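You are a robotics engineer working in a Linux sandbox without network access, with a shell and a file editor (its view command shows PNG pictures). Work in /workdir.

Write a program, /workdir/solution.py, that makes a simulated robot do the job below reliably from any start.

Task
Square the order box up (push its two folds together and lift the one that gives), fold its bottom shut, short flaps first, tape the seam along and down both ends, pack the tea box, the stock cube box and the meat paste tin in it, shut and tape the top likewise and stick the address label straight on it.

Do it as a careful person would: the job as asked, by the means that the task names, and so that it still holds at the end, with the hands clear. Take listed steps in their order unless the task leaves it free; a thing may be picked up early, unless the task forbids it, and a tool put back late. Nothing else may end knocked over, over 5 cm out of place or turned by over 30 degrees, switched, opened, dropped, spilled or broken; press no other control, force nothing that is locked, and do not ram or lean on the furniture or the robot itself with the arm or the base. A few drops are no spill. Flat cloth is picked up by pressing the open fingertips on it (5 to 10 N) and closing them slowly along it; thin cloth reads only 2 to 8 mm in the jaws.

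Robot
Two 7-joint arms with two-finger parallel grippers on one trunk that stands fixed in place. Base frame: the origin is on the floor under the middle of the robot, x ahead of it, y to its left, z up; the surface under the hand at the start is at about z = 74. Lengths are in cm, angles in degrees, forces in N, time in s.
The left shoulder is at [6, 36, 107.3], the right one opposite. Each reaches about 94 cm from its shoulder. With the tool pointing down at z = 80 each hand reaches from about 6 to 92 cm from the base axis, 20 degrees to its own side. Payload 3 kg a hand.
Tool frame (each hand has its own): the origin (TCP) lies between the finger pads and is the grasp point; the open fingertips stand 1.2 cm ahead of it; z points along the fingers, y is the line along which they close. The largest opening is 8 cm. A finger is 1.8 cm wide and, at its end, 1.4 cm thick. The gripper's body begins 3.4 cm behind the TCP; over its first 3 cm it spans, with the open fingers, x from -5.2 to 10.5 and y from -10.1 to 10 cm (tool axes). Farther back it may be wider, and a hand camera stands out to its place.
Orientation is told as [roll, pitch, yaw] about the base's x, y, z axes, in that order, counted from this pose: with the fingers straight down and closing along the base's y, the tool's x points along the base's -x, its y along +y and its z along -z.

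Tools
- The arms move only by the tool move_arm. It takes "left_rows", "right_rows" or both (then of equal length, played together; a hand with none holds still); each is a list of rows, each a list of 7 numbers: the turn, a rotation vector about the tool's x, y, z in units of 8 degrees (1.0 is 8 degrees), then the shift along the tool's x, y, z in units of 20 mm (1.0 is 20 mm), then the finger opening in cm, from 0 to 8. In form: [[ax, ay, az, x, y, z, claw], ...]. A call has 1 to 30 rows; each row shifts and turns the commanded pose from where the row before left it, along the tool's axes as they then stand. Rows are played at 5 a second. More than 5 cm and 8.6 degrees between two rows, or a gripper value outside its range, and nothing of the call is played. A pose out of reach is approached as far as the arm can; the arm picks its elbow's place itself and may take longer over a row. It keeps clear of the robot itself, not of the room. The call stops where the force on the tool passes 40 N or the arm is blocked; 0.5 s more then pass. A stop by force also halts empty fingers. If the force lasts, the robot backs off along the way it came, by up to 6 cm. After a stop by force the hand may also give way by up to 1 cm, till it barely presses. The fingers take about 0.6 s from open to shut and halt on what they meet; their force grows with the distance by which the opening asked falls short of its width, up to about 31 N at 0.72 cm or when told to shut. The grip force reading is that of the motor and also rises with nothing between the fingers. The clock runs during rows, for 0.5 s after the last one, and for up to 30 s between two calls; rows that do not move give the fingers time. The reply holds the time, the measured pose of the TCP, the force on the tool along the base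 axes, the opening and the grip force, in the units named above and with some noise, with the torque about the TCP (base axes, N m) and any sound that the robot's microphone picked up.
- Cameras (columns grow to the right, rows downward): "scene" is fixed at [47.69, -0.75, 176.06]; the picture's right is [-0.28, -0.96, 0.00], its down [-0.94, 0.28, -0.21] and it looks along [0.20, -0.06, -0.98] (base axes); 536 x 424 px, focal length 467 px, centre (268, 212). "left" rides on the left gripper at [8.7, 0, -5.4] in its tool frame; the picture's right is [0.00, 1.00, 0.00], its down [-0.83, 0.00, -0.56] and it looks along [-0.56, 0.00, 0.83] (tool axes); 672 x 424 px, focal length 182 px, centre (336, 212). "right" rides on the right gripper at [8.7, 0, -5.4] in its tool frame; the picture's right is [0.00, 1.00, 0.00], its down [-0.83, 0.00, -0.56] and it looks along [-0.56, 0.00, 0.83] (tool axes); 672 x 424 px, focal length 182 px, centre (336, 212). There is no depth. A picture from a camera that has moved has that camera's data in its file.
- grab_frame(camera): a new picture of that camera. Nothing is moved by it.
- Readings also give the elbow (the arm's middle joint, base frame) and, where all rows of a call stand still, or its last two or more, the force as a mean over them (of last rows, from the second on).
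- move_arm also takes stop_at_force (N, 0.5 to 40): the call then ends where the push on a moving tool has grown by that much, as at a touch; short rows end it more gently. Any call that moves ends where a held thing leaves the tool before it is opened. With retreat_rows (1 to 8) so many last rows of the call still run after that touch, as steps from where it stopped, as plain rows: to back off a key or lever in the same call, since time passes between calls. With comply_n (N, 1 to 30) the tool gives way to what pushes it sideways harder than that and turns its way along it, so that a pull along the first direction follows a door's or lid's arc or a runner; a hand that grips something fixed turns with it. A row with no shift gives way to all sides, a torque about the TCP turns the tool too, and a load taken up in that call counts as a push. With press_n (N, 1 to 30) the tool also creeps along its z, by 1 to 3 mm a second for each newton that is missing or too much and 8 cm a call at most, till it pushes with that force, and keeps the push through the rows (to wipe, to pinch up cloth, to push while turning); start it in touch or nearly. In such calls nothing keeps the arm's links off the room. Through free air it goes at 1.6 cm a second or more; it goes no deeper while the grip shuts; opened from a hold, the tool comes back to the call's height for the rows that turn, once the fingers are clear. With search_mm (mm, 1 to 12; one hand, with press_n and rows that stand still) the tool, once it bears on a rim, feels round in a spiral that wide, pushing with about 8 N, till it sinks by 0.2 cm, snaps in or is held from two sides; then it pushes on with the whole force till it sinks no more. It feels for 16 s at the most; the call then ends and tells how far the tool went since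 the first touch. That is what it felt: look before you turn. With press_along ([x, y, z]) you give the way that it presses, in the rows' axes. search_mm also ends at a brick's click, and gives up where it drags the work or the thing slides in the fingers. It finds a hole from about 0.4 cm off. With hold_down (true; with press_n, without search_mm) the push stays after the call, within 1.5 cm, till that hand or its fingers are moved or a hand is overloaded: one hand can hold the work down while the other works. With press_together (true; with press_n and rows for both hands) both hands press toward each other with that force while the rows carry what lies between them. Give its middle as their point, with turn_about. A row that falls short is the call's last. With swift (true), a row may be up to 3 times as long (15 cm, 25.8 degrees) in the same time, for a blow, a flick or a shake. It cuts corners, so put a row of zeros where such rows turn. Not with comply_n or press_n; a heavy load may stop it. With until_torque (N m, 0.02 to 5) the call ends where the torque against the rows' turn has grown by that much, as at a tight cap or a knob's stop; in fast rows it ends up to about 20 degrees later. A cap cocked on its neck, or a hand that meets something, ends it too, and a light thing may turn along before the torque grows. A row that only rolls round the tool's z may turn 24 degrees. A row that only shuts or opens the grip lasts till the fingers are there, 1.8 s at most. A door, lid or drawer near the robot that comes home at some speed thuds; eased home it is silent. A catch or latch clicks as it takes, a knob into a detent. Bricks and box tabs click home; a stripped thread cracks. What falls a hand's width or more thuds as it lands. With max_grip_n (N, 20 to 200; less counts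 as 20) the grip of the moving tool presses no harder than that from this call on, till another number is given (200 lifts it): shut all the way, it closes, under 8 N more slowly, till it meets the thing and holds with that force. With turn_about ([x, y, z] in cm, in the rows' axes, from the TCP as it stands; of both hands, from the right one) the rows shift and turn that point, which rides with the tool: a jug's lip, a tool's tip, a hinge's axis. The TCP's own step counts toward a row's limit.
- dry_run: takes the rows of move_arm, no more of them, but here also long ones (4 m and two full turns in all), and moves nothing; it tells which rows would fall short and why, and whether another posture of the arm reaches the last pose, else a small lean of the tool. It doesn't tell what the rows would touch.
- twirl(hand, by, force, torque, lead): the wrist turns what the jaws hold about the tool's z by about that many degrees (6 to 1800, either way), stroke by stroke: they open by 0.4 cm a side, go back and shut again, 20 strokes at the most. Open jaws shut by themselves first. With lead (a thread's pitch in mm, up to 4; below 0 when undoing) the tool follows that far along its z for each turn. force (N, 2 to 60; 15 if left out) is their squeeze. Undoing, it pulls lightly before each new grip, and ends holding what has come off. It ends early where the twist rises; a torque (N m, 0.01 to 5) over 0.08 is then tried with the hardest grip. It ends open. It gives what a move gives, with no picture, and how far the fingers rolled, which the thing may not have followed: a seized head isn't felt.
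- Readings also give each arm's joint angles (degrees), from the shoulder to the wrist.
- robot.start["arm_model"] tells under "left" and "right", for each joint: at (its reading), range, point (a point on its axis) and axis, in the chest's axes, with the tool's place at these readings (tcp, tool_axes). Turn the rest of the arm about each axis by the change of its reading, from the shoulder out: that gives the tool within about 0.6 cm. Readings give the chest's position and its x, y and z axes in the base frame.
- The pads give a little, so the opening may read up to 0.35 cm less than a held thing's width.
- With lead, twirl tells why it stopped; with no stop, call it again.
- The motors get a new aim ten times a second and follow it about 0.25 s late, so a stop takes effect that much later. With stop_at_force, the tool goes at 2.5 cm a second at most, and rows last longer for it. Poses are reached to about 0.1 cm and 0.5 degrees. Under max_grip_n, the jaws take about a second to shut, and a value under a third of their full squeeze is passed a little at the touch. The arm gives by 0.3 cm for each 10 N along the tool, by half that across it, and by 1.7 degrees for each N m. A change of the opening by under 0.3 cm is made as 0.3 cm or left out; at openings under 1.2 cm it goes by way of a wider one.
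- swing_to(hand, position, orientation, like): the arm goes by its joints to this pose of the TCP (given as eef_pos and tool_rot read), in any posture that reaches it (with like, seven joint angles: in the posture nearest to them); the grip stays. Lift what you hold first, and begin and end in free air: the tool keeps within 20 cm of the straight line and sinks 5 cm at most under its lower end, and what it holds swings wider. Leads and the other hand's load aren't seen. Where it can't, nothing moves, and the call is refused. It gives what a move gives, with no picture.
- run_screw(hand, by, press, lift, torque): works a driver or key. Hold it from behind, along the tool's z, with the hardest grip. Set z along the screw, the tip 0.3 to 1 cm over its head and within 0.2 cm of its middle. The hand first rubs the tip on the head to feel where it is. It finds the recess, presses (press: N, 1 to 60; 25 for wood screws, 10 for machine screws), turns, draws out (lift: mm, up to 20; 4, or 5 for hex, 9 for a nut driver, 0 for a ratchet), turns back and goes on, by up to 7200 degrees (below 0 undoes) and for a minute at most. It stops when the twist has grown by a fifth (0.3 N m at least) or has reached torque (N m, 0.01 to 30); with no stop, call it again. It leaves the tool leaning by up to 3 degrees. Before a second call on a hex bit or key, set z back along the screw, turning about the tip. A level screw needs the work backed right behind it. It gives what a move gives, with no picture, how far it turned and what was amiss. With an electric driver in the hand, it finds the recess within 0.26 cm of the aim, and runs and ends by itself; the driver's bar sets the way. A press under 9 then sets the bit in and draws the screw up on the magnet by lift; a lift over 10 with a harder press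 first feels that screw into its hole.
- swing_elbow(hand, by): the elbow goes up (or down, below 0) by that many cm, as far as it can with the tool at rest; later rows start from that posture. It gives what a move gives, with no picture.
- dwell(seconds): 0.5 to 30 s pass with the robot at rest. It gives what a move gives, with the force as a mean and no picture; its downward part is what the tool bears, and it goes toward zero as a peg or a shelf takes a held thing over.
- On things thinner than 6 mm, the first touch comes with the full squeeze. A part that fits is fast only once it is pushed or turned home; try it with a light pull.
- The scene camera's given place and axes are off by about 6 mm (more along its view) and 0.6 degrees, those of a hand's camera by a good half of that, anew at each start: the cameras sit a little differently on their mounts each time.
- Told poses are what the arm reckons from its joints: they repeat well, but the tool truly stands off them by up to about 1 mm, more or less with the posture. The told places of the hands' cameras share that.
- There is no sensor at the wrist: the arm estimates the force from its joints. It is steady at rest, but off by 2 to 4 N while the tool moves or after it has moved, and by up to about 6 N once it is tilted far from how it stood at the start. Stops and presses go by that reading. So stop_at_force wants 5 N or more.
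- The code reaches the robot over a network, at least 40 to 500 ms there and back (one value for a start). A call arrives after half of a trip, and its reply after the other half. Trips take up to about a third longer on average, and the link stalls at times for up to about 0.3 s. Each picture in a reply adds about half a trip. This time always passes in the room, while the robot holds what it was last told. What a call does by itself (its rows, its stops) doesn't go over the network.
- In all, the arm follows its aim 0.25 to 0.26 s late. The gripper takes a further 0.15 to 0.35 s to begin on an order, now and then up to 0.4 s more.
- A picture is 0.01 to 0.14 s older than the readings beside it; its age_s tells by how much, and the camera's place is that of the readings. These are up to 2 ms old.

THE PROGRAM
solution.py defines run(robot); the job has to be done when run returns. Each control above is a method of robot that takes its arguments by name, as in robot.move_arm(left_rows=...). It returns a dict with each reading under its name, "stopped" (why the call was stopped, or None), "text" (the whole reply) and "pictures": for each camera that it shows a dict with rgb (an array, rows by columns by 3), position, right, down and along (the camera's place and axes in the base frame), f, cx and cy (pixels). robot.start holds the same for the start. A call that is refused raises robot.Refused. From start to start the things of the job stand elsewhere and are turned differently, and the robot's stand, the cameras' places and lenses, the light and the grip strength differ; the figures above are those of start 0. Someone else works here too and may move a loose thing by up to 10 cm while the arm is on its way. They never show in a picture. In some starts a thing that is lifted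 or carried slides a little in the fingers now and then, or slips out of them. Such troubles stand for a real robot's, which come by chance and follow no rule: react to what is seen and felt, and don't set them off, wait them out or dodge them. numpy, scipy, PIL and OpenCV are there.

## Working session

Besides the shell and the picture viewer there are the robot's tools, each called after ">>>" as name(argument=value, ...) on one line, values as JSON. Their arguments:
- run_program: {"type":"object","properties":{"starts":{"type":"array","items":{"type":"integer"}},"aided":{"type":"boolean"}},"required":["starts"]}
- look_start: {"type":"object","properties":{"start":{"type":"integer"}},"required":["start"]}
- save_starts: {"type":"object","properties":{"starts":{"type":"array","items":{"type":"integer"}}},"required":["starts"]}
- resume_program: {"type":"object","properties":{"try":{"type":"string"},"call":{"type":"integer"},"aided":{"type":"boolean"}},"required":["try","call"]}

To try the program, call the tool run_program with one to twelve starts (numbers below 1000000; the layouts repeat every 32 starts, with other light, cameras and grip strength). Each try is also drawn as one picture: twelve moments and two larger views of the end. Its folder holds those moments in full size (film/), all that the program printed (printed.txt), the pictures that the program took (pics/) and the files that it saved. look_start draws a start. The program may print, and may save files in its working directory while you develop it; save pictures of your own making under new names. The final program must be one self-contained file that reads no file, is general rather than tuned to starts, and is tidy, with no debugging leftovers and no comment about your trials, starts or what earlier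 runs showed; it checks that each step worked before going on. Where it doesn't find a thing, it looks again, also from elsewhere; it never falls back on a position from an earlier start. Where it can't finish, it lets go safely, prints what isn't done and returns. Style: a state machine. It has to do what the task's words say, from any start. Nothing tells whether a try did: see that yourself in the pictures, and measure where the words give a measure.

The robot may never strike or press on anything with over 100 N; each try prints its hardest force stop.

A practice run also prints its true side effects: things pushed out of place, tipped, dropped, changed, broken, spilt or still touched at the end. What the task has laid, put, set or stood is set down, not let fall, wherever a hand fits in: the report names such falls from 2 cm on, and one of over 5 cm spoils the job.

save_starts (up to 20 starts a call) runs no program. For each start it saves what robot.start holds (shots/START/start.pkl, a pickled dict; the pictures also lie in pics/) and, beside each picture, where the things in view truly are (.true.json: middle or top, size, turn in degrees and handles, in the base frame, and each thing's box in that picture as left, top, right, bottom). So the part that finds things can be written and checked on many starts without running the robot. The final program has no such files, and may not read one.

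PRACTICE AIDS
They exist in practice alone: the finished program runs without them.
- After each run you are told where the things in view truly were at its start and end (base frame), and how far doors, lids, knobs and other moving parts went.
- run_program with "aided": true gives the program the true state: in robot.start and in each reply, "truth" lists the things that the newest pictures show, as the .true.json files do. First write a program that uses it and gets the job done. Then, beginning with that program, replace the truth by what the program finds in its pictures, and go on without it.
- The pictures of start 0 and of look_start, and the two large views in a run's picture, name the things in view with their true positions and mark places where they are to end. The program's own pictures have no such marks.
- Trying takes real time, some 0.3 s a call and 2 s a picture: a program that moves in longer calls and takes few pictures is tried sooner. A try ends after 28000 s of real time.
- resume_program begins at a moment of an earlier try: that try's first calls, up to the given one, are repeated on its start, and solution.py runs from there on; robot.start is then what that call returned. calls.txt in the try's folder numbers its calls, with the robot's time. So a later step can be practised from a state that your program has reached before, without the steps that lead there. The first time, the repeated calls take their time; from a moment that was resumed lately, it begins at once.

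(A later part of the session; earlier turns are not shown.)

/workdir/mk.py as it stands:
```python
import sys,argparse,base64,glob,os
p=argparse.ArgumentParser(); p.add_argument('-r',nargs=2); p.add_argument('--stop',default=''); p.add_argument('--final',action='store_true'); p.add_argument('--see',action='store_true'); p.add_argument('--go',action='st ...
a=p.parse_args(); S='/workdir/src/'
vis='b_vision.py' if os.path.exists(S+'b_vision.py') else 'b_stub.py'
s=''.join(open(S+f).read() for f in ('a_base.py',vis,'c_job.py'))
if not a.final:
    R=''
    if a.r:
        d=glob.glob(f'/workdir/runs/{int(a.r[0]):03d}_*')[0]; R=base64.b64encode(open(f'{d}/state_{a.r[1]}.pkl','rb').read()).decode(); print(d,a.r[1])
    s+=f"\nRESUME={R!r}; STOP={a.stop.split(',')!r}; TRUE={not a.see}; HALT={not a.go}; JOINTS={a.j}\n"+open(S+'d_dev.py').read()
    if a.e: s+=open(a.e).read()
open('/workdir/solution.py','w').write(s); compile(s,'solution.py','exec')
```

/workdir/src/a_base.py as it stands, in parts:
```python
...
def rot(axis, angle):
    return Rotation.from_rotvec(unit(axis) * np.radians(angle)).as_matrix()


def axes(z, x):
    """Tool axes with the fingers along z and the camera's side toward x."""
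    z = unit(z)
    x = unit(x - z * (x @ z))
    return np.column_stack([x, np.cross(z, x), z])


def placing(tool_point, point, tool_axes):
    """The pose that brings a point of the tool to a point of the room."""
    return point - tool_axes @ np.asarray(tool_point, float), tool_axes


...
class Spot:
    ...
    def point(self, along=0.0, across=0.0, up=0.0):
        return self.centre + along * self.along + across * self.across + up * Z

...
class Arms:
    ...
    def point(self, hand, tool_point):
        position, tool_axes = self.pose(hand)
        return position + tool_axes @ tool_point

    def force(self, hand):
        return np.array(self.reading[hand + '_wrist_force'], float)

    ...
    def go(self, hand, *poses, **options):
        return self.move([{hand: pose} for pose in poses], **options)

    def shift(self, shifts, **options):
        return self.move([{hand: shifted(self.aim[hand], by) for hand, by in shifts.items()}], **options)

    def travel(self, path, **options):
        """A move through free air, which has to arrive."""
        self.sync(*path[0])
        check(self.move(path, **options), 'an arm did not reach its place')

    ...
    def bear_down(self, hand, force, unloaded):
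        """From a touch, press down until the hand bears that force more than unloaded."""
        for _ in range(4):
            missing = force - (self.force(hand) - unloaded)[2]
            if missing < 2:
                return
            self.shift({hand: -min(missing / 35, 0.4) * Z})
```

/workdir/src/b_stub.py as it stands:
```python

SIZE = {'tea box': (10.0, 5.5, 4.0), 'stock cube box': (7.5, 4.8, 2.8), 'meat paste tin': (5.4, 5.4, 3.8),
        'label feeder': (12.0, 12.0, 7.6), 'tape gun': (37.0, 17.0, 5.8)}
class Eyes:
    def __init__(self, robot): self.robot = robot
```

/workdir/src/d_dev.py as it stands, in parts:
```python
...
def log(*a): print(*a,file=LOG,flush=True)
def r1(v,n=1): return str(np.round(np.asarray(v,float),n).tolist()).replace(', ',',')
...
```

```bash
cd /workdir; cat > e.py <<'E'
def experiment(job,spy):
    A=job.arms; b=job.box
    L=lambda z: placing((0,0,1.2),b.point(0,14,z),axes(-Z,b.across))
    A.travel([{'left':L(6)}],claw=5); u=A.force('left'); A.go('left',L(.6),step=1); A.bear_down('left',34,u)
    for tilt in (0,12,18,25,40,-25):
        G=lambda y,z: placing((.9*np.sign(tilt),0,1.2),b.point(0,y,z),rot(b.along,tilt)@axes(-Z,-b.across))
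        A.travel([{'right':G(-9,4)}],claw=3); u=A.force('right'); A.go('right',G(-9,.9),step=1); A.bear_down('right',14,u)
        for d in (1.5,-1.5):
            A.shift({'right':d*b.across},step=.2); f=A.force('right')-u; log('   MU tilt',tilt,r1([f@b.across,f[2],f@b.across/f[2]],2))
        A.shift({'right':4*Z})
    spy.grab_frame(camera='right')
E
python mk.py -r 32 3 -e e.py
```

```text
/workdir/runs/032_start2 3
```

>>> resume_program(try="runs/032_start2", call=3, aided=true)

```text
start 2: the program ran to its end; ended at 68 s after 46 calls; force stops 0; side effects: order box left is still touched; picture: runs/036_start2/film.png
truly, at the start (base frame, cm): order box middle [66.0, 3.9, 74.2], turned -78.0 degrees; tea box middle [62.3, 26.2, 76.0], turned -25.0 degrees; order box inside top [61.6, 3.0, 82.8], turned -78.0 degrees; stock cube box middle [71.2, -34.9, 75.4], turned -179.0 degrees; meat paste tin middle [55.9, -30.9, 75.9], turned -151.0 degrees; address label middle [80.3, 27.4, 81.5], turned -104.0 degrees; order box left wall middle [65.3, 7.3, 74.9], turned to 2.0 degrees (shut 90.0, open 0.0); order box left bottom flap middle [56.5, 5.5, 74.9], turned to 0.0 degrees (shut 90.0, open 0.0); order box left top flap middle [74.1, 9.1, 74.9], turned to 0.0 degrees (shut 90.0, open 0.0); order box back bottom flap middle [60.2, -14.7, 75.2], turned to 0.0 degrees (shut 90.0, open 0.0); order box right bottom flap middle [61.3, -18.0, 74.5], turned to -0.0 degrees (shut 90.0, open 0.0); label feeder middle [82.8, 26.7, 77.7], turned -104.0 degrees; order box back wall middle [69.4, -12.8, 75.2], turned to 178.0 degrees (shut 90.0, open 0.0); order box front bottom flap middle [56.8, 2.0, 74.2], turned to 0.0 degrees (shut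 90.0, open 0.0); order box right wall middle [70.1, -16.2, 74.5], turned to 2.0 degrees (shut 90.0, open 0.0); order box front top flap middle [75.2, 5.7, 74.2], turned to 0.0 degrees (shut 90.0, open 0.0)
truly, at the end (base frame, cm): order box middle [66.3, 3.7, 74.2], turned -78.0 degrees; tea box middle [62.3, 26.2, 76.0], turned -25.0 degrees; order box inside top [62.0, 2.8, 82.8], turned -78.0 degrees; stock cube box middle [71.2, -34.9, 75.4], turned -179.0 degrees; meat paste tin middle [55.9, -30.9, 75.9], turned -151.0 degrees; address label middle [80.3, 27.4, 81.5], turned -104.0 degrees; order box left wall middle [65.6, 7.2, 74.8], turned to 2.0 degrees (shut 90.0, open 0.0); order box back wall middle [69.8, -12.9, 75.2], turned to 178.0 degrees (shut 90.0, open 0.0); order box right wall middle [70.5, -16.4, 74.5], turned to 2.0 degrees (shut 90.0, open 0.0); order box left bottom flap middle [56.8, 5.3, 74.8], turned to 0.0 degrees (shut 90.0, open 0.0); order box left top flap middle [74.4, 9.0, 74.8], turned to 0.0 degrees (shut 90.0, open 0.0); order box back bottom flap middle [60.6, -14.8, 75.2], turned to 0.0 degrees (shut 90.0, open 0.0); order box back top flap middle [79.0, -11.0, 75.2], turned to 0.0 degrees (shut 90.0, open 0.0); order box right bottom flap middle [61.7, -18.2, 74.5], turned to -0.0 degrees (shut 90.0, open 0.0); order box front bottom flap middle [57.2, 1.8, 74.2], turned to 0.0 degrees (shut 90.0, open 0.0); order box front top flap middle [75.5, 5.6, 74.2], turned to 0.0 degrees (shut 90.0, open 0.0)
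truly, parts that move: order box left wall turns from 90 (shut) to 0 (open) degrees: 2 at the start, 2 to 2 on the way, 2 at the end; order box left bottom flap turns from 90 (shut) to 0 (open) degrees: 0 at the start, 0 to 0 on the way, 0 at the end; order box left top flap turns from 90 (shut) to 0 (open) degrees: 0 at the start, 0 to 0 on the way, 0 at the end; order box back bottom flap turns from 90 (shut) to 0 (open) degrees: 0 at the start, 0 to 0 on the way, 0 at the end; order box right bottom flap turns from 90 (shut) to 0 (open) degrees: -0 at the start, -0 to -0 on the way, -0 at the end; order box back wall turns from 90 (shut) to 0 (open) degrees: 178 at the start, 178 to 178 on the way, 178 at the end; order box front bottom flap turns from 90 (shut) to 0 (open) degrees: 0 at the start, 0 to 0 on the way, 0 at the end; order box right wall turns from 90 (shut) to 0 (open) degrees: 2 at the start, 2 to 2 on the way, 2 at the end
```

```bash
cd /workdir; grep -B1 "MU\|END" runs/036*/log.txt | cut -c1-160
```

```text
14 t19 r[69.8,-12.4,2.5] F[4,-12,12] w3.00  
   MU tilt 0 [-11.53,11.9,-0.97]
15 t22 r[69.7,-12.6,2.5] F[0,8,11] w3.00  
   MU tilt 0 [9.67,10.7,0.9]
--
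21 t29 r[69.6,-11.6,2.7] F[3,-11,13] w3.00  
   MU tilt 12 [-10.92,10.8,-1.01]
22 t31 r[69.6,-12.0,2.7] F[0,8,13] w3.00  
   MU tilt 12 [8.39,10.3,0.81]
--
27 t37 r[69.6,-11.7,2.7] F[4,-11,11] w3.00  
   MU tilt 18 [-9.98,9.8,-1.02]
28 t39 r[69.6,-12.2,2.8] F[0,8,11] w3.00  
   MU tilt 18 [9.39,9.8,0.96]
--
35 t47 r[69.7,-11.9,2.8] F[2,-11,12] w3.04  
   MU tilt 25 [-9.86,10.4,-0.95]
36 t49 r[69.6,-12.3,2.8] F[-1,11,12] w3.00  
   MU tilt 25 [11.92,10.9,1.09]
--
40 t55 r[69.8,-12.5,3.0] F[4,-10,14] w3.00  
   MU tilt 40 [-9.65,13.4,-0.72]
41 t57 r[69.8,-12.8,3.1] F[-1,8,15] w3.00  
   MU tilt 40 [8.88,14.2,0.63]
--
46 t65 r[69.6,-12.4,2.8] F[0,-11,12] w3.04  
   MU tilt -25 [-9.91,10.8,-0.92]
47 t67 r[69.7,-12.9,2.8] F[-2,6,10] w3.00  
   MU tilt -25 [7.17,8.3,0.86]
48 t68 r[69.7,-13.5,6.3] F[0,-1,0] w3.00  
END lw2 ([66.3, 3.7, 74.2], -78.0, 0)
```

```bash
cd /workdir && ls && ls src runs && cat src/a_base.py && cat src/b_stub.py
```

```text
e.py
e_square.py
k1.py
k2.py
kin.py
lay.py
lib0.py
lib1.py
mk.py
pics
pl.sh
runs
shots
solution.py
src
st1.py
start0
tab.py
tab2.py
v
vis.py
zoom.py
runs:
003_start0
004_start0
005_start2
006_start2
007_start2
008_start2
009_start0
010_start0
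011_start0
012_start2
013_start2
014_start2
015_start2
016_start2
017_start2
018_start2
019_start2
020_start2
021_start2
022_start2
023_start2
024_start2
025_start2
026_start2
027_start2
028_start2
029_start2
030_start2
031_start2
032_start2
033_start2
034_start2
035_start2
036_start2

src:
a_base.py
b_stub.py
c_job.py
d_dev.py
"""Erect, fill, tape and label the order box with two arms.

The job is a state machine (class Job). Each state looks with the hand cameras,
acts, checks the result and names the next state.

A pose is a pair (position, axes): the TCP in the base frame and a matrix whose
columns are the tool's x, y and z. Lengths are in cm, angles in degrees.
"""
from dataclasses import dataclass, replace
from itertools import product

import cv2
import numpy as np
from scipy.optimize import least_squares
from scipy.spatial.transform import Rotation

X, Y, Z = np.eye(3)
TABLE = 74.0
SIDE = {'left': 1, 'right': -1}
SHOULDER = {hand: np.array([6.0, 36.0 * side, 107.3]) for hand, side in SIDE.items()}
TOOL_DOWN = np.diag([-1.0, 1.0, -1.0])

# The order box.
LENGTH, WIDTH, WALL, FLAP, BOARD = 24.0, 17.0, 10.1, 8.5, 0.35
HALF_LENGTH, HALF_WIDTH = LENGTH / 2 + BOARD, WIDTH / 2 + BOARD
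TUBE = WALL + 2 * FLAP

# The tape gun: its roller in the tool frame of the hand that holds it.
ROLLER, ROLLER_RADIUS = np.array([-17.25, -3.3, 0.0]), 1.25
HANDLE_WIDTH = 2.2


class Setback(Exception):
    """A step has not worked."""


def check(condition, trouble):
    if not condition:
        raise Setback(trouble)


# ---------------------------------------------------------------- geometry

def sind(angle):
    return np.sin(np.radians(angle))


def cosd(angle):
    return np.cos(np.radians(angle))


def unit(vector):
    return np.asarray(vector, float) / np.linalg.norm(vector)


def heading(angle):
    return np.array([cosd(angle), sind(angle), 0.0])


def bearing(vector):
    return np.degrees(np.arctan2(vector[1], vector[0]))


def wrap(angle, period=360):
    return (angle + period / 2) % period - period / 2


def rot(axis, angle):
    return Rotation.from_rotvec(unit(axis) * np.radians(angle)).as_matrix()


def axes(z, x):
    """Tool axes with the fingers along z and the camera's side toward x."""
    z = unit(z)
    x = unit(x - z * (x @ z))
    return np.column_stack([x, np.cross(z, x), z])


def placing(tool_point, point, tool_axes):
    """The pose that brings a point of the tool to a point of the room."""
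    return point - tool_axes @ np.asarray(tool_point, float), tool_axes


def shifted(pose, shift):
    return pose[0] + shift, pose[1]


def turn_between(start, end):
    return Rotation.from_matrix(start.T @ end).as_rotvec()


@dataclass
class Spot:
    """A place on the table with a direction."""
    x: float
    y: float
    yaw: float

    @property
    def centre(self):
        return np.array([self.x, self.y, TABLE])

    @property
    def along(self):
        return heading(self.yaw)

    @property
    def across(self):
        return heading(self.yaw + 90)

    def point(self, along=0.0, across=0.0, up=0.0):
        return self.centre + along * self.along + across * self.across + up * Z

    def distance(self, other):
        return np.hypot(self.x - other.x, self.y - other.y)


# ------------------------------------------------------------------ motion

class Arms:
    """Turns paths of poses into rows and keeps the latest readings."""

    def __init__(self, robot):
        self.robot = robot
        self.reading = robot.start
        self.claw = {hand: 8.0 for hand in SIDE}
        self.aim = {hand: self.pose(hand) for hand in SIDE}
        self.heard = ''

    def pose(self, hand):
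        turn = Rotation.from_euler('xyz', self.reading[hand + '_tool_rot'], degrees=True)
        return np.array(self.reading[hand + '_eef_pos'], float), turn.as_matrix() @ TOOL_DOWN

    def point(self, hand, tool_point):
        position, tool_axes = self.pose(hand)
        return position + tool_axes @ tool_point

    def force(self, hand):
        return np.array(self.reading[hand + '_wrist_force'], float)

    def squeeze(self, leftward):
        """How hard the two hands push toward each other."""
        return (self.force('left') - self.force('right')) @ leftward / 2

    def width(self, hand):
        return self.reading[hand + '_width']

    def sync(self, *hands):
        for hand in hands:
            self.aim[hand] = self.pose(hand)

    def rows(self, hand, poses):
        rows, (position, tool_axes) = [], self.aim[hand]
        for next_position, next_axes in poses:
            turn = np.degrees(turn_between(tool_axes, next_axes)) / 8
            shift = tool_axes.T @ (next_position - position) / 2
            rows.append([*turn.tolist(), *shift.tolist(), float(self.claw[hand])])
            position, tool_axes = next_position, next_axes
        return rows

    def subdivide(self, path, step, turn, pivot):
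        """One pose a row for each hand. The tool's point pivot goes in straight lines."""
        fine = {hand: [] for hand in path[0]}
        last = self.aim
        for poses in path:
            starts = {hand: last[hand][0] + last[hand][1] @ pivot for hand in fine}
            shifts = {hand: poses[hand][0] + poses[hand][1] @ pivot - starts[hand] for hand in fine}
            turns = {hand: turn_between(last[hand][1], poses[hand][1]) for hand in fine}
            count = int(np.ceil(max(max(np.linalg.norm(shifts[hand]) / step,
                                        np.degrees(np.linalg.norm(turns[hand])) / turn, 0.5)
                                    for hand in fine) - 1e-6))
            for hand, k in product(fine, np.arange(1, count + 1) / count):
                tool_axes = last[hand][1] @ Rotation.from_rotvec(k * turns[hand]).as_matrix()
                fine[hand].append(placing(pivot, starts[hand] + k * shifts[hand], tool_axes))
            last = poses
        return fine

    def move(self, path, step=4.5, turn=8.0, claw=None, pivot=np.zeros(3), **options):
        """Play a list of {hand: pose}, at most step cm and turn degrees a row. False if stopped."""
        fine = self.subdivide(path, step, turn, pivot)
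        if claw is not None:
            self.claw.update(dict.fromkeys(fine, claw))
        self.heard = ''
        for first in range(0, len(next(iter(fine.values()))), 30):
            part = {hand: poses[first:first + 30] for hand, poses in fine.items()}
            rows = {hand + '_rows': self.rows(hand, poses) for hand, poses in part.items()}
            self.reading = self.robot.move_arm(**rows, **options)
            self.heard += ' '.join(line for line in self.reading['text'].splitlines() if line.startswith('heard'))
            self.aim = {**self.aim, **{hand: poses[-1] for hand, poses in part.items()}}
            short = any(np.linalg.norm(self.pose(hand)[0] - self.aim[hand][0]) > 2.0 for hand in part)
            if self.reading['stopped'] or short:
                self.sync(*part)
                return False
        return True

    def go(self, hand, *poses, **options):
        return self.move([{hand: pose} for pose in poses], **options)

    def shift(self, shifts, **options):
        return self.move([{hand: shifted(self.aim[hand], by) for hand, by in shifts.items()}], **options)

    def travel(self, path, **options):
        """A move through free air, which has to arrive."""
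        self.sync(*path[0])
        check(self.move(path, **options), 'an arm did not reach its place')

    def grip(self, hand, opening, **options):
        self.go(hand, self.aim[hand], self.aim[hand], claw=opening, **options)
        return self.width(hand)

    def reaches(self, hand, *poses):
        return 'every row is in reach' in self.robot.dry_run(**{hand + '_rows': self.rows(hand, poses)})['text']

    def bear_down(self, hand, force, unloaded):
        """From a touch, press down until the hand bears that force more than unloaded."""
        for _ in range(4):
            missing = force - (self.force(hand) - unloaded)[2]
            if missing < 2:
                return
            self.shift({hand: -min(missing / 35, 0.4) * Z})

SIZE = {'tea box': (10.0, 5.5, 4.0), 'stock cube box': (7.5, 4.8, 2.8), 'meat paste tin': (5.4, 5.4, 3.8),
        'label feeder': (12.0, 12.0, 7.6), 'tape gun': (37.0, 17.0, 5.8)}
class Eyes:
    def __init__(self, robot): self.robot = robot
```

```bash
cd /workdir && cat src/c_job.py
```

```text
# --------------------------------------------------------------- clearance

def gripper_outline(opening):
    """Points on the outside of a gripper, in its tool frame."""
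    body = product((-2.2, 2.2), np.linspace(-10, 10, 9), (-3.4, -10))
    block = product((-5.2,), (-1.5, 1.5), (-4.6, -8))
    camera = product((6, 8, 10.5), (-1.5, 1.5), (-4.6, -7.5))
    wrist = [(5 * cosd(a), 5 * sind(a), z) for a in range(0, 360, 45) for z in (-14, -20)]
    fingers = product((-0.9, 0.9), np.outer((-1, 1), (opening / 2, opening / 2 + 1.4)).ravel(), (1.2,))
    return np.array([*body, *block, *camera, *wrist, *fingers], float)


def clearance(points, spot, size):
    """How far the points keep from a block that stands on the table; below 0 inside it."""
    local = (np.atleast_2d(points) - spot.centre) @ np.column_stack([spot.along, spot.across, Z])
    excess = np.abs(local) - [size[0] / 2, size[1] / 2, size[2]]
    return np.min(np.linalg.norm(np.maximum(excess, 0), axis=1) + np.minimum(excess.max(axis=1), 0))


def pointing_down(swing, tilt=0.0, lean=0.0):
    """Tool axes with the camera swung round from the robot's side, lowered by tilt, the jaws leaning."""
    return rot(Z, swing) @ TOOL_DOWN @ rot(Y, -tilt) @ rot(X, lean)


# --------------------------------------------------------------------- job

@dataclass(frozen=True)
class Stowage:
    """How one of the goods is held and where it goes on the floor of the box."""
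    place: tuple        # its middle, along and across the box
    camera_side: int    # toward which long wall the hand camera points
    overhang: float     # how far its middle lies from the TCP toward the camera
    grip_height: float  # the TCP above its underside
    tilt: float = 0.0
    lean: float = 0.0


# The hand all but fills the box, and the short flaps sweep its ends when they are
# creased. So the goods go in near the middle, the lowest first.
STOWAGE = {
    'stock cube box': Stowage((3.65, -0.3), -1, 2.7, 2.1, lean=20.0),
    'meat paste tin': Stowage((-1.4, 4.95), -1, 0.0, 3.0, tilt=25.0),
    'tea box': Stowage((-1.75, -3.2), 1, -0.15, 3.5),
}

STEPS = ['square the box up', 'fold the bottom shut', 'tape the bottom', 'pack the goods',
         'fold the top shut', 'tape the top', 'stick the label on']


class Job:
    """The state machine. Each state is a method that returns the next one."""

    TRIES = 4

    def __init__(self, robot):
        self.arms = Arms(robot)
        self.eyes = Eyes(robot)
        self.box = None
        self.bench = None
        self.things = {}
        self.gun_home = None
        self.upright = False
        self.packed = []
        self.done = []

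    def run(self, state='survey'):
        setbacks = {}
        while state:
            try:
                state = self.step(state)
            except (Setback, self.arms.robot.Refused) as trouble:
                print(f'{state}: {trouble}')
                setbacks[state] = setbacks.get(state, 0) + 1
                self.withdraw()
                if setbacks[state] == self.TRIES:
                    break
        missing = [step for step in STEPS if step not in self.done]
        print('Not done: ' + ', '.join(missing) if missing else 'The order is packed, taped and labelled.')

    def step(self, state):
        return getattr(self, state)()

    def withdraw(self):
        pass

    # ---- shared moves

    @property
    def deck(self):
        """The height of the shut end of the box."""
        return 10.64 if self.upright else 18.87

    def lookout(self, hand, spot):
        return spot.centre + [-13.0, 22.0 * SIDE[hand], 39.0], pointing_down(0, tilt=20)

    def stand_back(self, spot=None):
        self.arms.travel([{hand: self.lookout(hand, spot or self.box) for hand in SIDE}], claw=8)

    def find_box(self, shape):
        self.stand_back()
        self.box = self.eyes.box(shape, self.box, self.upright)
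        return self.box

    def rise(self, height, *hands):
        """Lift the hands straight up to at least that height over the table."""
        hands = hands or SIDE
        self.arms.sync(*hands)
        self.arms.shift({hand: max(0, TABLE + height - self.arms.aim[hand][0][2]) * Z for hand in hands})

    def clamp(self, hands, across, unloaded, gap):
        """Close both hands on the box until they hold it. Returns their gap to its walls."""
        while True:
            self.arms.move([hands(gap)], step=0.4)
            missing = 11 - (self.arms.squeeze(across) - unloaded)
            if missing < 1.5:
                return gap
            gap -= min(missing / 35, 0.3)
            check(gap > -1.4, 'the hands found no box between them')

    # ---- states

    def survey(self):
        self.stand_back(Spot(66, -4, 0))
        self.box = self.eyes.box('flat', None, False)
        self.things = {name: self.eyes.thing(name, SIDE) for name in SIZE}
        self.gun_home = self.things['tape gun']
        return 'square'

    def choose_bench(self):
        """Where to work: within easy reach, about where the blank lay and clear of the other things."""
        def merit(spot):
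            room = min(clearance(spot.centre, other, SIZE[name]) - (21 if name == 'label feeder' else 17.5)
                       for name, other in self.things.items())
            return min(room, 0) + 0.1 * min(room, 4) - 0.05 * abs(spot.y + 8) - 0.1 * abs(spot.x - 62)
        xs = np.maximum(np.arange(60, 66), self.box.x - 11)
        return max((Spot(x, self.box.y + dy, -12) for x, dy in product(xs, range(-12, 13))), key=merit)

    def square(self):
        """Push the folds together, lift the one that gives and bend it well past upright."""
        arms = self.arms

        def hands(shear, squeeze, lift=0.0, roll=None, lean=None, shift=0.0):
            """Finger sides at both folds. Sheared far over, the tube rolls on its lower edge."""
            u, v = self.box.along, self.box.across
            if roll is None:
                roll = np.interp(shear, (40, 80), (0, 1)) * np.degrees(
                    np.arctan2(WIDTH * sind(shear), LENGTH + WIDTH * cosd(shear)))
                lift += np.interp(shear, (7, 22, 60, 80), (0, 3, 3, 0)) if cramped else 0
            if lean is None:
                lean = max(0, shear - roll - 42) - (np.interp(shear, (10, 25), (22, 0)) if cramped else 0)
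            left = LENGTH * (v * cosd(roll) + Z * sind(roll))
            right = WIDTH * (-v * cosd(shear - roll) + Z * sind(shear - roll))
            edge = self.box.point(0, -shift - (left + right) @ v / 2, BOARD + lift)
            gap = np.interp(shear, (2, 90), (0, 0.25)) - squeeze
            steep = shear - roll - lean
            dodge = max(0, 4.3 * sind(steep) - 5.8 * cosd(steep)) / sind(shear - roll)
            return {'left': placing((-0.9, 0, 1.2), edge + left + (gap + dodge) * v, rot(u, -lean) @ axes(-Z, v)),
                    'right': placing((-0.9, 0, 1.0), edge + right - gap * v, axes(-Z, -v))}

        cramped = False
        position, tool_axes = hands(2, -0.8)['left']
        outline = position + gripper_outline(4) @ tool_axes.T
        cramped = clearance(outline, self.things['label feeder'], SIZE['label feeder']) < 1.5
        arms.travel([hands(2, 0, 14)], claw=4)
        self.box = self.eyes.box('flat', self.box, False)
        self.bench = self.choose_bench()

        # Coming down inside the folds and moving out nudges aside what lies too near them.
        arms.travel([hands(2, 2, 5)])
        check(arms.move([hands(2, 2, 1), hands(2, -0.8, 1), hands(2, -0.8)], step=0.5, stop_at_force=12),
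              'the fingers met something on their way to the folds')
        unloaded = arms.squeeze(self.box.across)
        arms.move([hands(2, 0.4), hands(7, 0.4), hands(7, 0.9)], step=0.2)
        check(arms.squeeze(self.box.across) - unloaded > 6, 'the fingers found no folds to push')
        shears = np.linspace(7, 131, 22)[1:]
        check(arms.move([hands(shear, np.interp(shear, (7, 25), (0.9, 0.4))) for shear in shears], step=1.2),
              'the blank jammed')
        arms.move([hands(120, 0.4), hands(110, 0.4), hands(103, 0.4, roll=30, shift=1),
                   hands(98, 0.4, roll=20, lean=36, shift=2), hands(92, 0.4, roll=10, lean=30, shift=3),
                   hands(86, 0.4, roll=4, lean=20, shift=3), hands(80, 0.4, roll=0, lean=10, shift=3)], step=1.2)
        arms.move([hands(80, -2, roll=0, lean=10, shift=3), hands(80, -3, 3, roll=0, lean=0, shift=3)], step=0.5)
        arms.shift({'left': 14 * Z, 'right': 2 * Z - 3 * self.box.across})
        self.rise(26)
        self.box = Spot(*self.box.point(0, -5)[:2], self.box.yaw)
        return 'stand_on_end'

    def stand_on_end(self):
        """Clamp the tube between the hands and stand it up with its bottom flaps on top."""
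        arms, tube = self.arms, self.find_box('lying')
        hold, toward_bottom = 13.4, 1.5

        def hands(point, yaw, turn, gaps):
            """The two pairs of fingertips stand crosswise, so only a square tube fits between them."""
            v = heading(yaw + 90)
            left, right = np.broadcast_to(gaps, 2) + HALF_LENGTH
            return {'left': placing((0, 0, 1.2), point + left * v, rot(v, turn - 90) @ axes(-v, Z)),
                    'right': placing((0.9, 0, 1.2), point - right * v,
                                     rot(v, turn - 25) @ axes(v * cosd(25) - Z * sind(25), Z))}

        def at_tube(height, gaps):
            return hands(tube.point(-toward_bottom, 0, height), tube.yaw, 0, gaps)

        def at_bench(height, turn, gap):
            return hands(self.bench.centre + [hold - HALF_WIDTH, 0, height], 0, turn, gap)

        arms.travel([at_tube(31, (3, 6))], claw=3)
        check(arms.move([at_tube(hold - 1, (1.5, 5))], step=2), 'a hand met something beside the tube')
        unloaded = arms.squeeze(tube.across)
        arms.move([at_tube(hold - 1, (-0.5, 2.8)), at_tube(hold, 0)], step=0.5)
        gap = self.clamp(lambda gap: at_tube(hold, gap), tube.across, unloaded, -0.5)
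        gap = self.clamp(lambda gap: at_tube(hold + 1.5, gap), tube.across, unloaded, gap)
        standing = TUBE / 2 + toward_bottom + 0.15
        check(arms.move([at_tube(22, gap)] + [at_bench(22, turn, gap) for turn in range(15, 91, 15)], step=1.5),
              'the tube met something as it was turned')
        arms.move([at_bench(standing, 90, gap)], step=0.7)
        arms.move([at_bench(standing, 90, 1.5)], step=0.3)
        arms.move([at_bench(standing + 6, 90, 3), at_bench(37, 60, 8)])
        self.box = replace(self.bench, yaw=-90)
        self.done.append('square the box up')
        return 'fold_short_flaps'

    def fold_short_flaps(self):
        """Bend both short flaps far into the box, so that they spring back only to level."""
        arms, box = self.arms, self.find_box('open')
        hinge = self.deck - 0.62
        crosswise = abs(box.yaw) > 45

        def hands(angle, radius, gap=0.0, up=0.0):
            poses = {}
            for hand, side in SIDE.items():
                out = -side * box.along
                aside = -box.across if crosswise else side * box.across
                tool_axes = rot(np.cross(Z, out), np.interp(angle, (0, 50), (-15, 0))) @ axes(
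                    -Z, aside * cosd(28) + out * sind(28))
                inner = -np.sign(tool_axes[:, 1] @ out)
                tip = (np.interp(angle, (70, 100), (0, 0.9)), inner * np.interp(angle, (70, 100), (5.4, 4.0)), 1.2)
                flap, face = Z * cosd(angle) - out * sind(angle), out * cosd(angle) + Z * sind(angle)
                point = box.point(up=hinge + up) + LENGTH / 2 * out + 2 * aside + radius * flap + (BOARD + gap) * face
                poses[hand] = placing(tip, point, tool_axes)
            return poses

        def fold(angles):
            return [hands(angle, np.interp(angle, (0, 90, 128, 135), (7, 5, 4, 3.8))) for angle in angles]

        arms.travel([hands(0, 7, 1.8, 5)], claw=8)
        check(arms.move([hands(0, 7, 1.8)], step=0.5, stop_at_force=10), 'a finger came down on a flap')
        check(arms.move(fold(range(0, 121, 10)), step=1), 'the short flaps jammed')
        check(arms.move(fold(range(125, 166, 5)), step=0.4, stop_at_force=14), 'the short flaps met something')
        arms.move(fold([165]) * 10)
        arms.move([hands(angle, 4.2) for angle in range(150, 69, -10)], step=1)
        self.rise(self.deck + 14)
        return 'turn_lengthwise' if crosswise else 'fold_long_flaps'

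    def turn_lengthwise(self):
        """Take the box by a long flap and slide it round until its seam points away from the robot."""
        arms, box = self.arms, self.find_box('short flaps shut')

        def pinch(k, up=0.0):
            spot = Spot(*(np.array([box.x, box.y, box.yaw]) * (1 - k)
                          + np.array([self.bench.x, self.bench.y, self.bench.yaw]) * k))
            return spot.point(0, -(WIDTH + BOARD) / 2, self.deck + FLAP - 2.3 + up), axes(-Z, spot.along)

        arms.travel([{'right': pinch(0, 8)}], claw=5)
        check(arms.go('right', pinch(0), step=2), 'the hand came down on the box')
        check(0.15 < arms.grip('right', 0) < 0.8, 'the jaws missed the flap')
        check(arms.go('right', *map(pinch, np.linspace(0, 1, 13)[1:]), step=1.5), 'the box met something')
        arms.grip('right', 4)
        arms.go('right', pinch(1, 8))
        arms.travel([{'right': pinch(0.3, 12)}])
        self.box = self.bench
        return 'fold_long_flaps'

    def fold_long_flaps(self):
        arms, box = self.arms, self.find_box('short flaps shut')

        def hands(angle, gap=0.0, up=0.0):
            poses = {}
            for hand, side in SIDE.items():
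                out = side * box.across
                flap, face = Z * cosd(angle) - out * sind(angle), out * cosd(angle) + Z * sind(angle)
                point = (box.point(0, side * WIDTH / 2, self.deck - 0.27 + up)
                         + max(3.75, 6 - angle / 40) * flap + (BOARD + gap) * face)
                poses[hand] = placing((np.interp(angle, (55, 75), (-0.9, 0.9)), 0, 1.2), point,
                                      rot(np.cross(Z, out), 25) @ axes(-Z, out))
            return poses

        arms.travel([hands(0, 3, 8)], claw=5)
        arms.move([hands(0, 1.5)], step=2)
        check(arms.move([hands(angle) for angle in range(0, 61, 10)], step=1, stop_at_force=15),
              'the long flaps jammed on the short ones')
        arms.move([hands(angle) for angle in (70, 80, 90, 98)], step=1)
        arms.move([hands(angle) for angle in range(80, 19, -10)], step=1)
        arms.move([hands(20, 3, 10)])
        self.done.append('fold the top shut' if self.upright else 'fold the bottom shut')
        return 'tape'

    def tape(self):
        self.find_box('long flaps ajar')
        self.hold_flaps()
        self.take_gun()
        self.run_tape()
        self.return_gun()
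        self.rise(self.deck + 12, 'left')
        self.done.append('tape the top' if self.upright else 'tape the bottom')
        return 'label' if self.upright else 'turn_upright'

    def hold_flaps(self):
        """The left hand holds both long flaps down near the robot's end."""
        def pose(up):
            return placing((0.9, 0, 1.2), self.box.point(-8, 0, self.deck + up),
                           rot(self.box.across, -25) @ axes(-Z, -self.box.along))

        self.arms.travel([{'left': pose(10)}], claw=8)
        unloaded = self.arms.force('left')
        check(self.arms.go('left', pose(-0.2), step=1), 'the long flaps would not go down')
        self.arms.bear_down('left', 22, unloaded)

    def hold_edge(self):
        """The left hand moves out of the gun's way and holds the box by its left edge."""
        arms, box = self.arms, self.box

        def pose(across, up):
            return placing((-0.9, 0, 1.2), box.point(2, across, self.deck + up),
                           axes(-box.across * sind(55) - Z * cosd(55), Z))

        position, tool_axes = arms.aim['left']
        aside = position + 8 * Z + 24 * box.across
        arms.go('left', (position + 5 * Z, tool_axes), (aside, axes(-Z, -box.along)), step=3)
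        arms.travel([{'left': p} for p in ((aside, axes(-Z, -box.across)), pose(15, 4), pose(7.6, 1.2))], claw=6)
        unloaded = arms.force('left')
        arms.go('left', pose(7.6, -0.2), step=0.4)
        arms.bear_down('left', 20, unloaded)

    def gun_grip(self, gun, up=0.0):
        return gun.point(up=2.9 + up), axes(-Z, -gun.along)

    def take_gun(self):
        arms = self.arms
        arms.travel([{'right': shifted(self.gun_grip(self.things['tape gun'], 22), -6 * X)}], claw=8)
        gun = self.things['tape gun'] = self.eyes.thing('tape gun', ['right'])
        arms.travel([{'right': self.gun_grip(gun, 6)}], claw=5)
        check(arms.go('right', self.gun_grip(gun), step=0.5, stop_at_force=10), 'the hand came down on the tape gun')
        check(abs(arms.grip('right', 0, max_grip_n=200) - HANDLE_WIDTH) < 0.25, 'the jaws missed the tape gun')
        arms.go('right', self.gun_grip(gun, 18), step=2.5)

    def gun_waiting(self):
        return self.box.point(4, -28, 29), axes(self.box.across, Z)

    def run_tape(self):
        """Roll the tape up the far end, along the seam and down the near end, and cut it."""
        arms, box = self.arms, self.box
        roller = ROLLER.copy()
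        tail = -5.6

        def gun(along, up, tilt=0.0, across=0.0):
            return placing(roller, box.point(along, across, self.deck + up),
                           rot(box.across, -tilt) @ axes(box.across, Z))

        def roll(*points, **options):
            arrived = arms.go('right', *[gun(*point) for point in points], pivot=roller, **options)
            check(abs(arms.width('right') - HANDLE_WIDTH) < 0.4, 'the tape gun twisted in the jaws')
            return arrived

        def roller_at():
            offset = arms.point('right', roller) - box.point(up=self.deck)
            return offset @ box.along, offset[2]

        arms.travel([{'right': pose} for pose in (self.gun_waiting(), gun(15.5, -2, 0, -15), gun(15.5, tail))],
                    step=2.5, turn=6)
        arms.sync('right')
        wall = HALF_LENGTH + ROLLER_RADIUS
        roll((wall - 0.95, tail), (wall - 0.95, -0.6), step=0.5)
        check('rip' in arms.heard, 'the tape did not take on the far end')
        roll((wall - 0.95, 0.85), (wall - 1.1, 1.35), (12, 1.6, 10), step=0.4, turn=4)
        roll((12, 0.3, 10), step=0.1, stop_at_force=6)
        roller[0] -= roller_at()[1] - ROLLER_RADIUS
        level = ROLLER_RADIUS - 0.22
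        roll((12, level + 0.05, 10), (10, level, 18), (6, level, 20), step=0.5)
        self.hold_edge()
        roll((-10, level, 20), step=0.7)
        check('rip' in arms.heard, 'the tape did not take along the seam')
        roll((-11, level, 40), (-11.5, level - 0.25, 60), (-12.2, level - 0.35, 78), step=0.4, turn=5)
        roll((-13.5, 0.5, 78), (-14, -0.3, 78), (-14, -0.9, 78), step=0.3)
        arms.sync('right')
        check(not roll((-12.5, -0.9, 78), step=0.1, stop_at_force=6), 'the roller found no near end')
        wall = roller_at()[0]
        roll((wall + 0.15, -0.9, 78), (wall + 0.15, tail - 0.3, 78), step=0.5)
        check('rip' in arms.heard, 'the tape did not take on the near end')
        for tilt in (48, 41, 35, 29, 23):
            roll((wall, tail - 0.3, tilt), step=0.5, turn=3)
            if 'snap' in arms.heard:
                break
        check('snap' in arms.heard, 'the tape was not cut')
        roll((wall - 5, tail - 0.3, tilt), step=1)
        arms.go('right', gun(wall - 5, 0, tilt), gun(wall - 5, 0, 10, -24), step=2.5, turn=6)

    def return_gun(self):
        arms = self.arms
        arms.travel([{'right': self.gun_waiting()}, {'right': self.gun_grip(self.gun_home, 18)},
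                     {'right': self.gun_grip(self.gun_home, 3)}], step=2.5, turn=6)
        arms.go('right', self.gun_grip(self.gun_home, -0.2), step=0.3, stop_at_force=7)
        arms.grip('right', 5)
        self.rise(24, 'right')
        self.things['tape gun'] = self.gun_home

    def turn_upright(self):
        """Clamp the box by its long walls and turn it over."""
        arms, box = self.arms, self.find_box('shut')
        hold = 11.5

        def hands(spot, height, turn, gap):
            tilt = np.interp(turn, (0, 30, 150, 180), (42, 38, -24, -26))
            tip = (-0.9 * np.sign(tilt), 0, 1.2)
            poses = {}
            for hand, side in SIDE.items():
                out = side * spot.across
                tool_axes = rot(spot.across, turn) @ axes(-out * cosd(tilt) - Z * sind(tilt),
                                                          out * sind(tilt) - Z * cosd(tilt))
                reach = tool_axes @ tip @ out
                poses[hand] = spot.point(up=height) + (HALF_WIDTH + gap - reach) * out - (
                    tool_axes @ (0, 0, 1.2) - (tool_axes @ (0, 0, 1.2) @ out) * out), tool_axes
            return poses

        arms.travel([hands(box, 27, 0, 5)], claw=8)
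        check(arms.move([hands(box, hold + 4, 0, 2.5), hands(box, hold, 0, 1.5)], step=2),
              'a hand met something beside the box')
        gap = self.clamp(lambda gap: hands(box, hold, 0, gap), box.across, arms.squeeze(box.across), -0.4)
        check(arms.move([hands(box, 21, 0, gap)] + [hands(self.bench, 21, turn, gap) for turn in range(6, 181, 6)],
                        step=1.5), 'the box met something as it was turned')
        arms.move([hands(self.bench, self.deck - hold + 0.1, 180, gap)], step=0.8)
        arms.move([hands(self.bench, self.deck - hold + 0.1, 180, 1.5)], step=0.3)
        arms.move([hands(self.bench, 14, 180, 4), hands(self.bench, 30, 180, 10)])
        self.box, self.upright = self.bench, True
        return 'pack'

    def pack(self):
        name = next(name for name in STOWAGE if name not in self.packed)
        self.find_box('open')
        hand = 'left' if self.things[name].y > self.box.y else 'right'
        swing = self.pick(hand, name)
        self.stow(hand, name, swing)
        self.packed.append(name)
        del self.things[name]
        if len(self.packed) < len(STOWAGE):
            return 'pack'
        self.done.append('pack the goods')
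        return 'fold_short_flaps'

    def grips(self, hand, name):
        """The ways to take one of the goods, the best first, as (swing, pose)."""
        spot, stowage = self.things[name], STOWAGE[name]
        obstacles = [(other, SIZE[key]) for key, other in self.things.items() if key != name]
        obstacles.append((self.box, (2 * HALF_LENGTH, 2 * HALF_WIDTH, self.deck + FLAP)))
        easy = bearing(spot.centre - SHOULDER[hand]) - 30 * SIDE[hand]
        turns = range(0, 360, 20) if stowage.tilt else (0, 180)
        outline = gripper_outline(min(8, SIZE[name][1] + 2.4))
        ways = []
        for turn, lean in product(turns, (0, -12, 12)):
            swing = easy + wrap(spot.yaw + turn - easy)
            tool_axes = pointing_down(swing, stowage.tilt, lean)
            position = spot.point(up=stowage.grip_height) + stowage.overhang * heading(swing)
            room = min(clearance(position + outline @ tool_axes.T, *obstacle) for obstacle in obstacles)
            if room > 0.3 and abs(swing - easy) < 125:
                ways.append((abs(swing - easy) / 100 + abs(lean) / 12 - min(room, 2), swing, (position, tool_axes)))
        return [way[1:] for way in sorted(ways, key=lambda way: way[0])]

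    def pick(self, hand, name):
        arms, width = self.arms, SIZE[name][1]
        ways = self.grips(hand, name)
        check(ways, f'there is no room to take the {name}')
        swing, pose = ways[0]
        arms.travel([{hand: (pose[0] + 26 * Z - 6 * X, pointing_down(swing / 2))}, {hand: shifted(pose, 11 * Z)}])
        self.things[name] = self.eyes.thing(name, [hand])
        swing, pose = min(self.grips(hand, name), key=lambda way: np.linalg.norm(turn_between(pose[1], way[1][1])))
        arms.travel([{hand: shifted(pose, 4 * Z)}], claw=min(8, width + 2.4))
        check(arms.go(hand, pose, step=0.5, stop_at_force=8), f'the hand came down on the {name}')
        check(abs(arms.grip(hand, 0, max_grip_n=20) - width + 0.1) < 0.4, f'the jaws missed the {name}')
        arms.go(hand, shifted(pose, 8 * Z), step=2)
        return swing

    def stow(self, hand, name, swing):
        arms, box, stowage = self.arms, self.box, STOWAGE[name]
        width = SIZE[name][1]
        final_swing = box.yaw - 90 * stowage.camera_side
        level = pointing_down(final_swing)
        tool_axes = rot(box.across, -stowage.lean) @ pointing_down(final_swing, stowage.tilt)
        # It comes down on the lower edge of its near side.
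        edge = (rot(box.across, -stowage.lean) @ (stowage.overhang * level[:, 0] - width / 2 * box.along
                                                   - stowage.grip_height * Z))
        position = box.point(stowage.place[0] - width / 2, stowage.place[1], BOARD) - edge
        entry = box.point(2.3 if stowage.lean else 0.7 * stowage.place[0],
                          -stowage.camera_side * (4.95 if stowage.tilt else 2.65), 25)
        start = arms.aim[hand][0]
        arms.travel([{hand: (start + (TABLE + 25 - start[2]) * Z - 3 * X, pointing_down(swing, stowage.tilt))},
                     {hand: ((start + entry) / 2 * (1, 1, 0) + (TABLE + 26) * Z,
                             pointing_down((swing + final_swing) / 2, stowage.tilt))},
                     {hand: (entry, tool_axes)}], step=3)
        self.eyes.thing(name, [hand])
        check(arms.go(hand, (entry - 14 * Z, tool_axes), (position + 4 * Z, tool_axes), step=0.5, stop_at_force=8),
              f'the {name} met the box on its way in')
        if not arms.go(hand, (position, tool_axes), step=0.3, stop_at_force=6):
            check(arms.pose(hand)[0][2] - position[2] < 1.6, f'the {name} came down on something')
            arms.shift({hand: 0.15 * Z})
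        arms.grip(hand, width + 0.7)
        arms.go(hand, (position + 4 * Z, tool_axes), (entry - 14 * Z, tool_axes), (entry, tool_axes), step=1.5)
        self.eyes.thing(name, [hand])

    def label(self):
        self.find_box('shut')
        return None


def run(robot):
    Job(robot).run()
```

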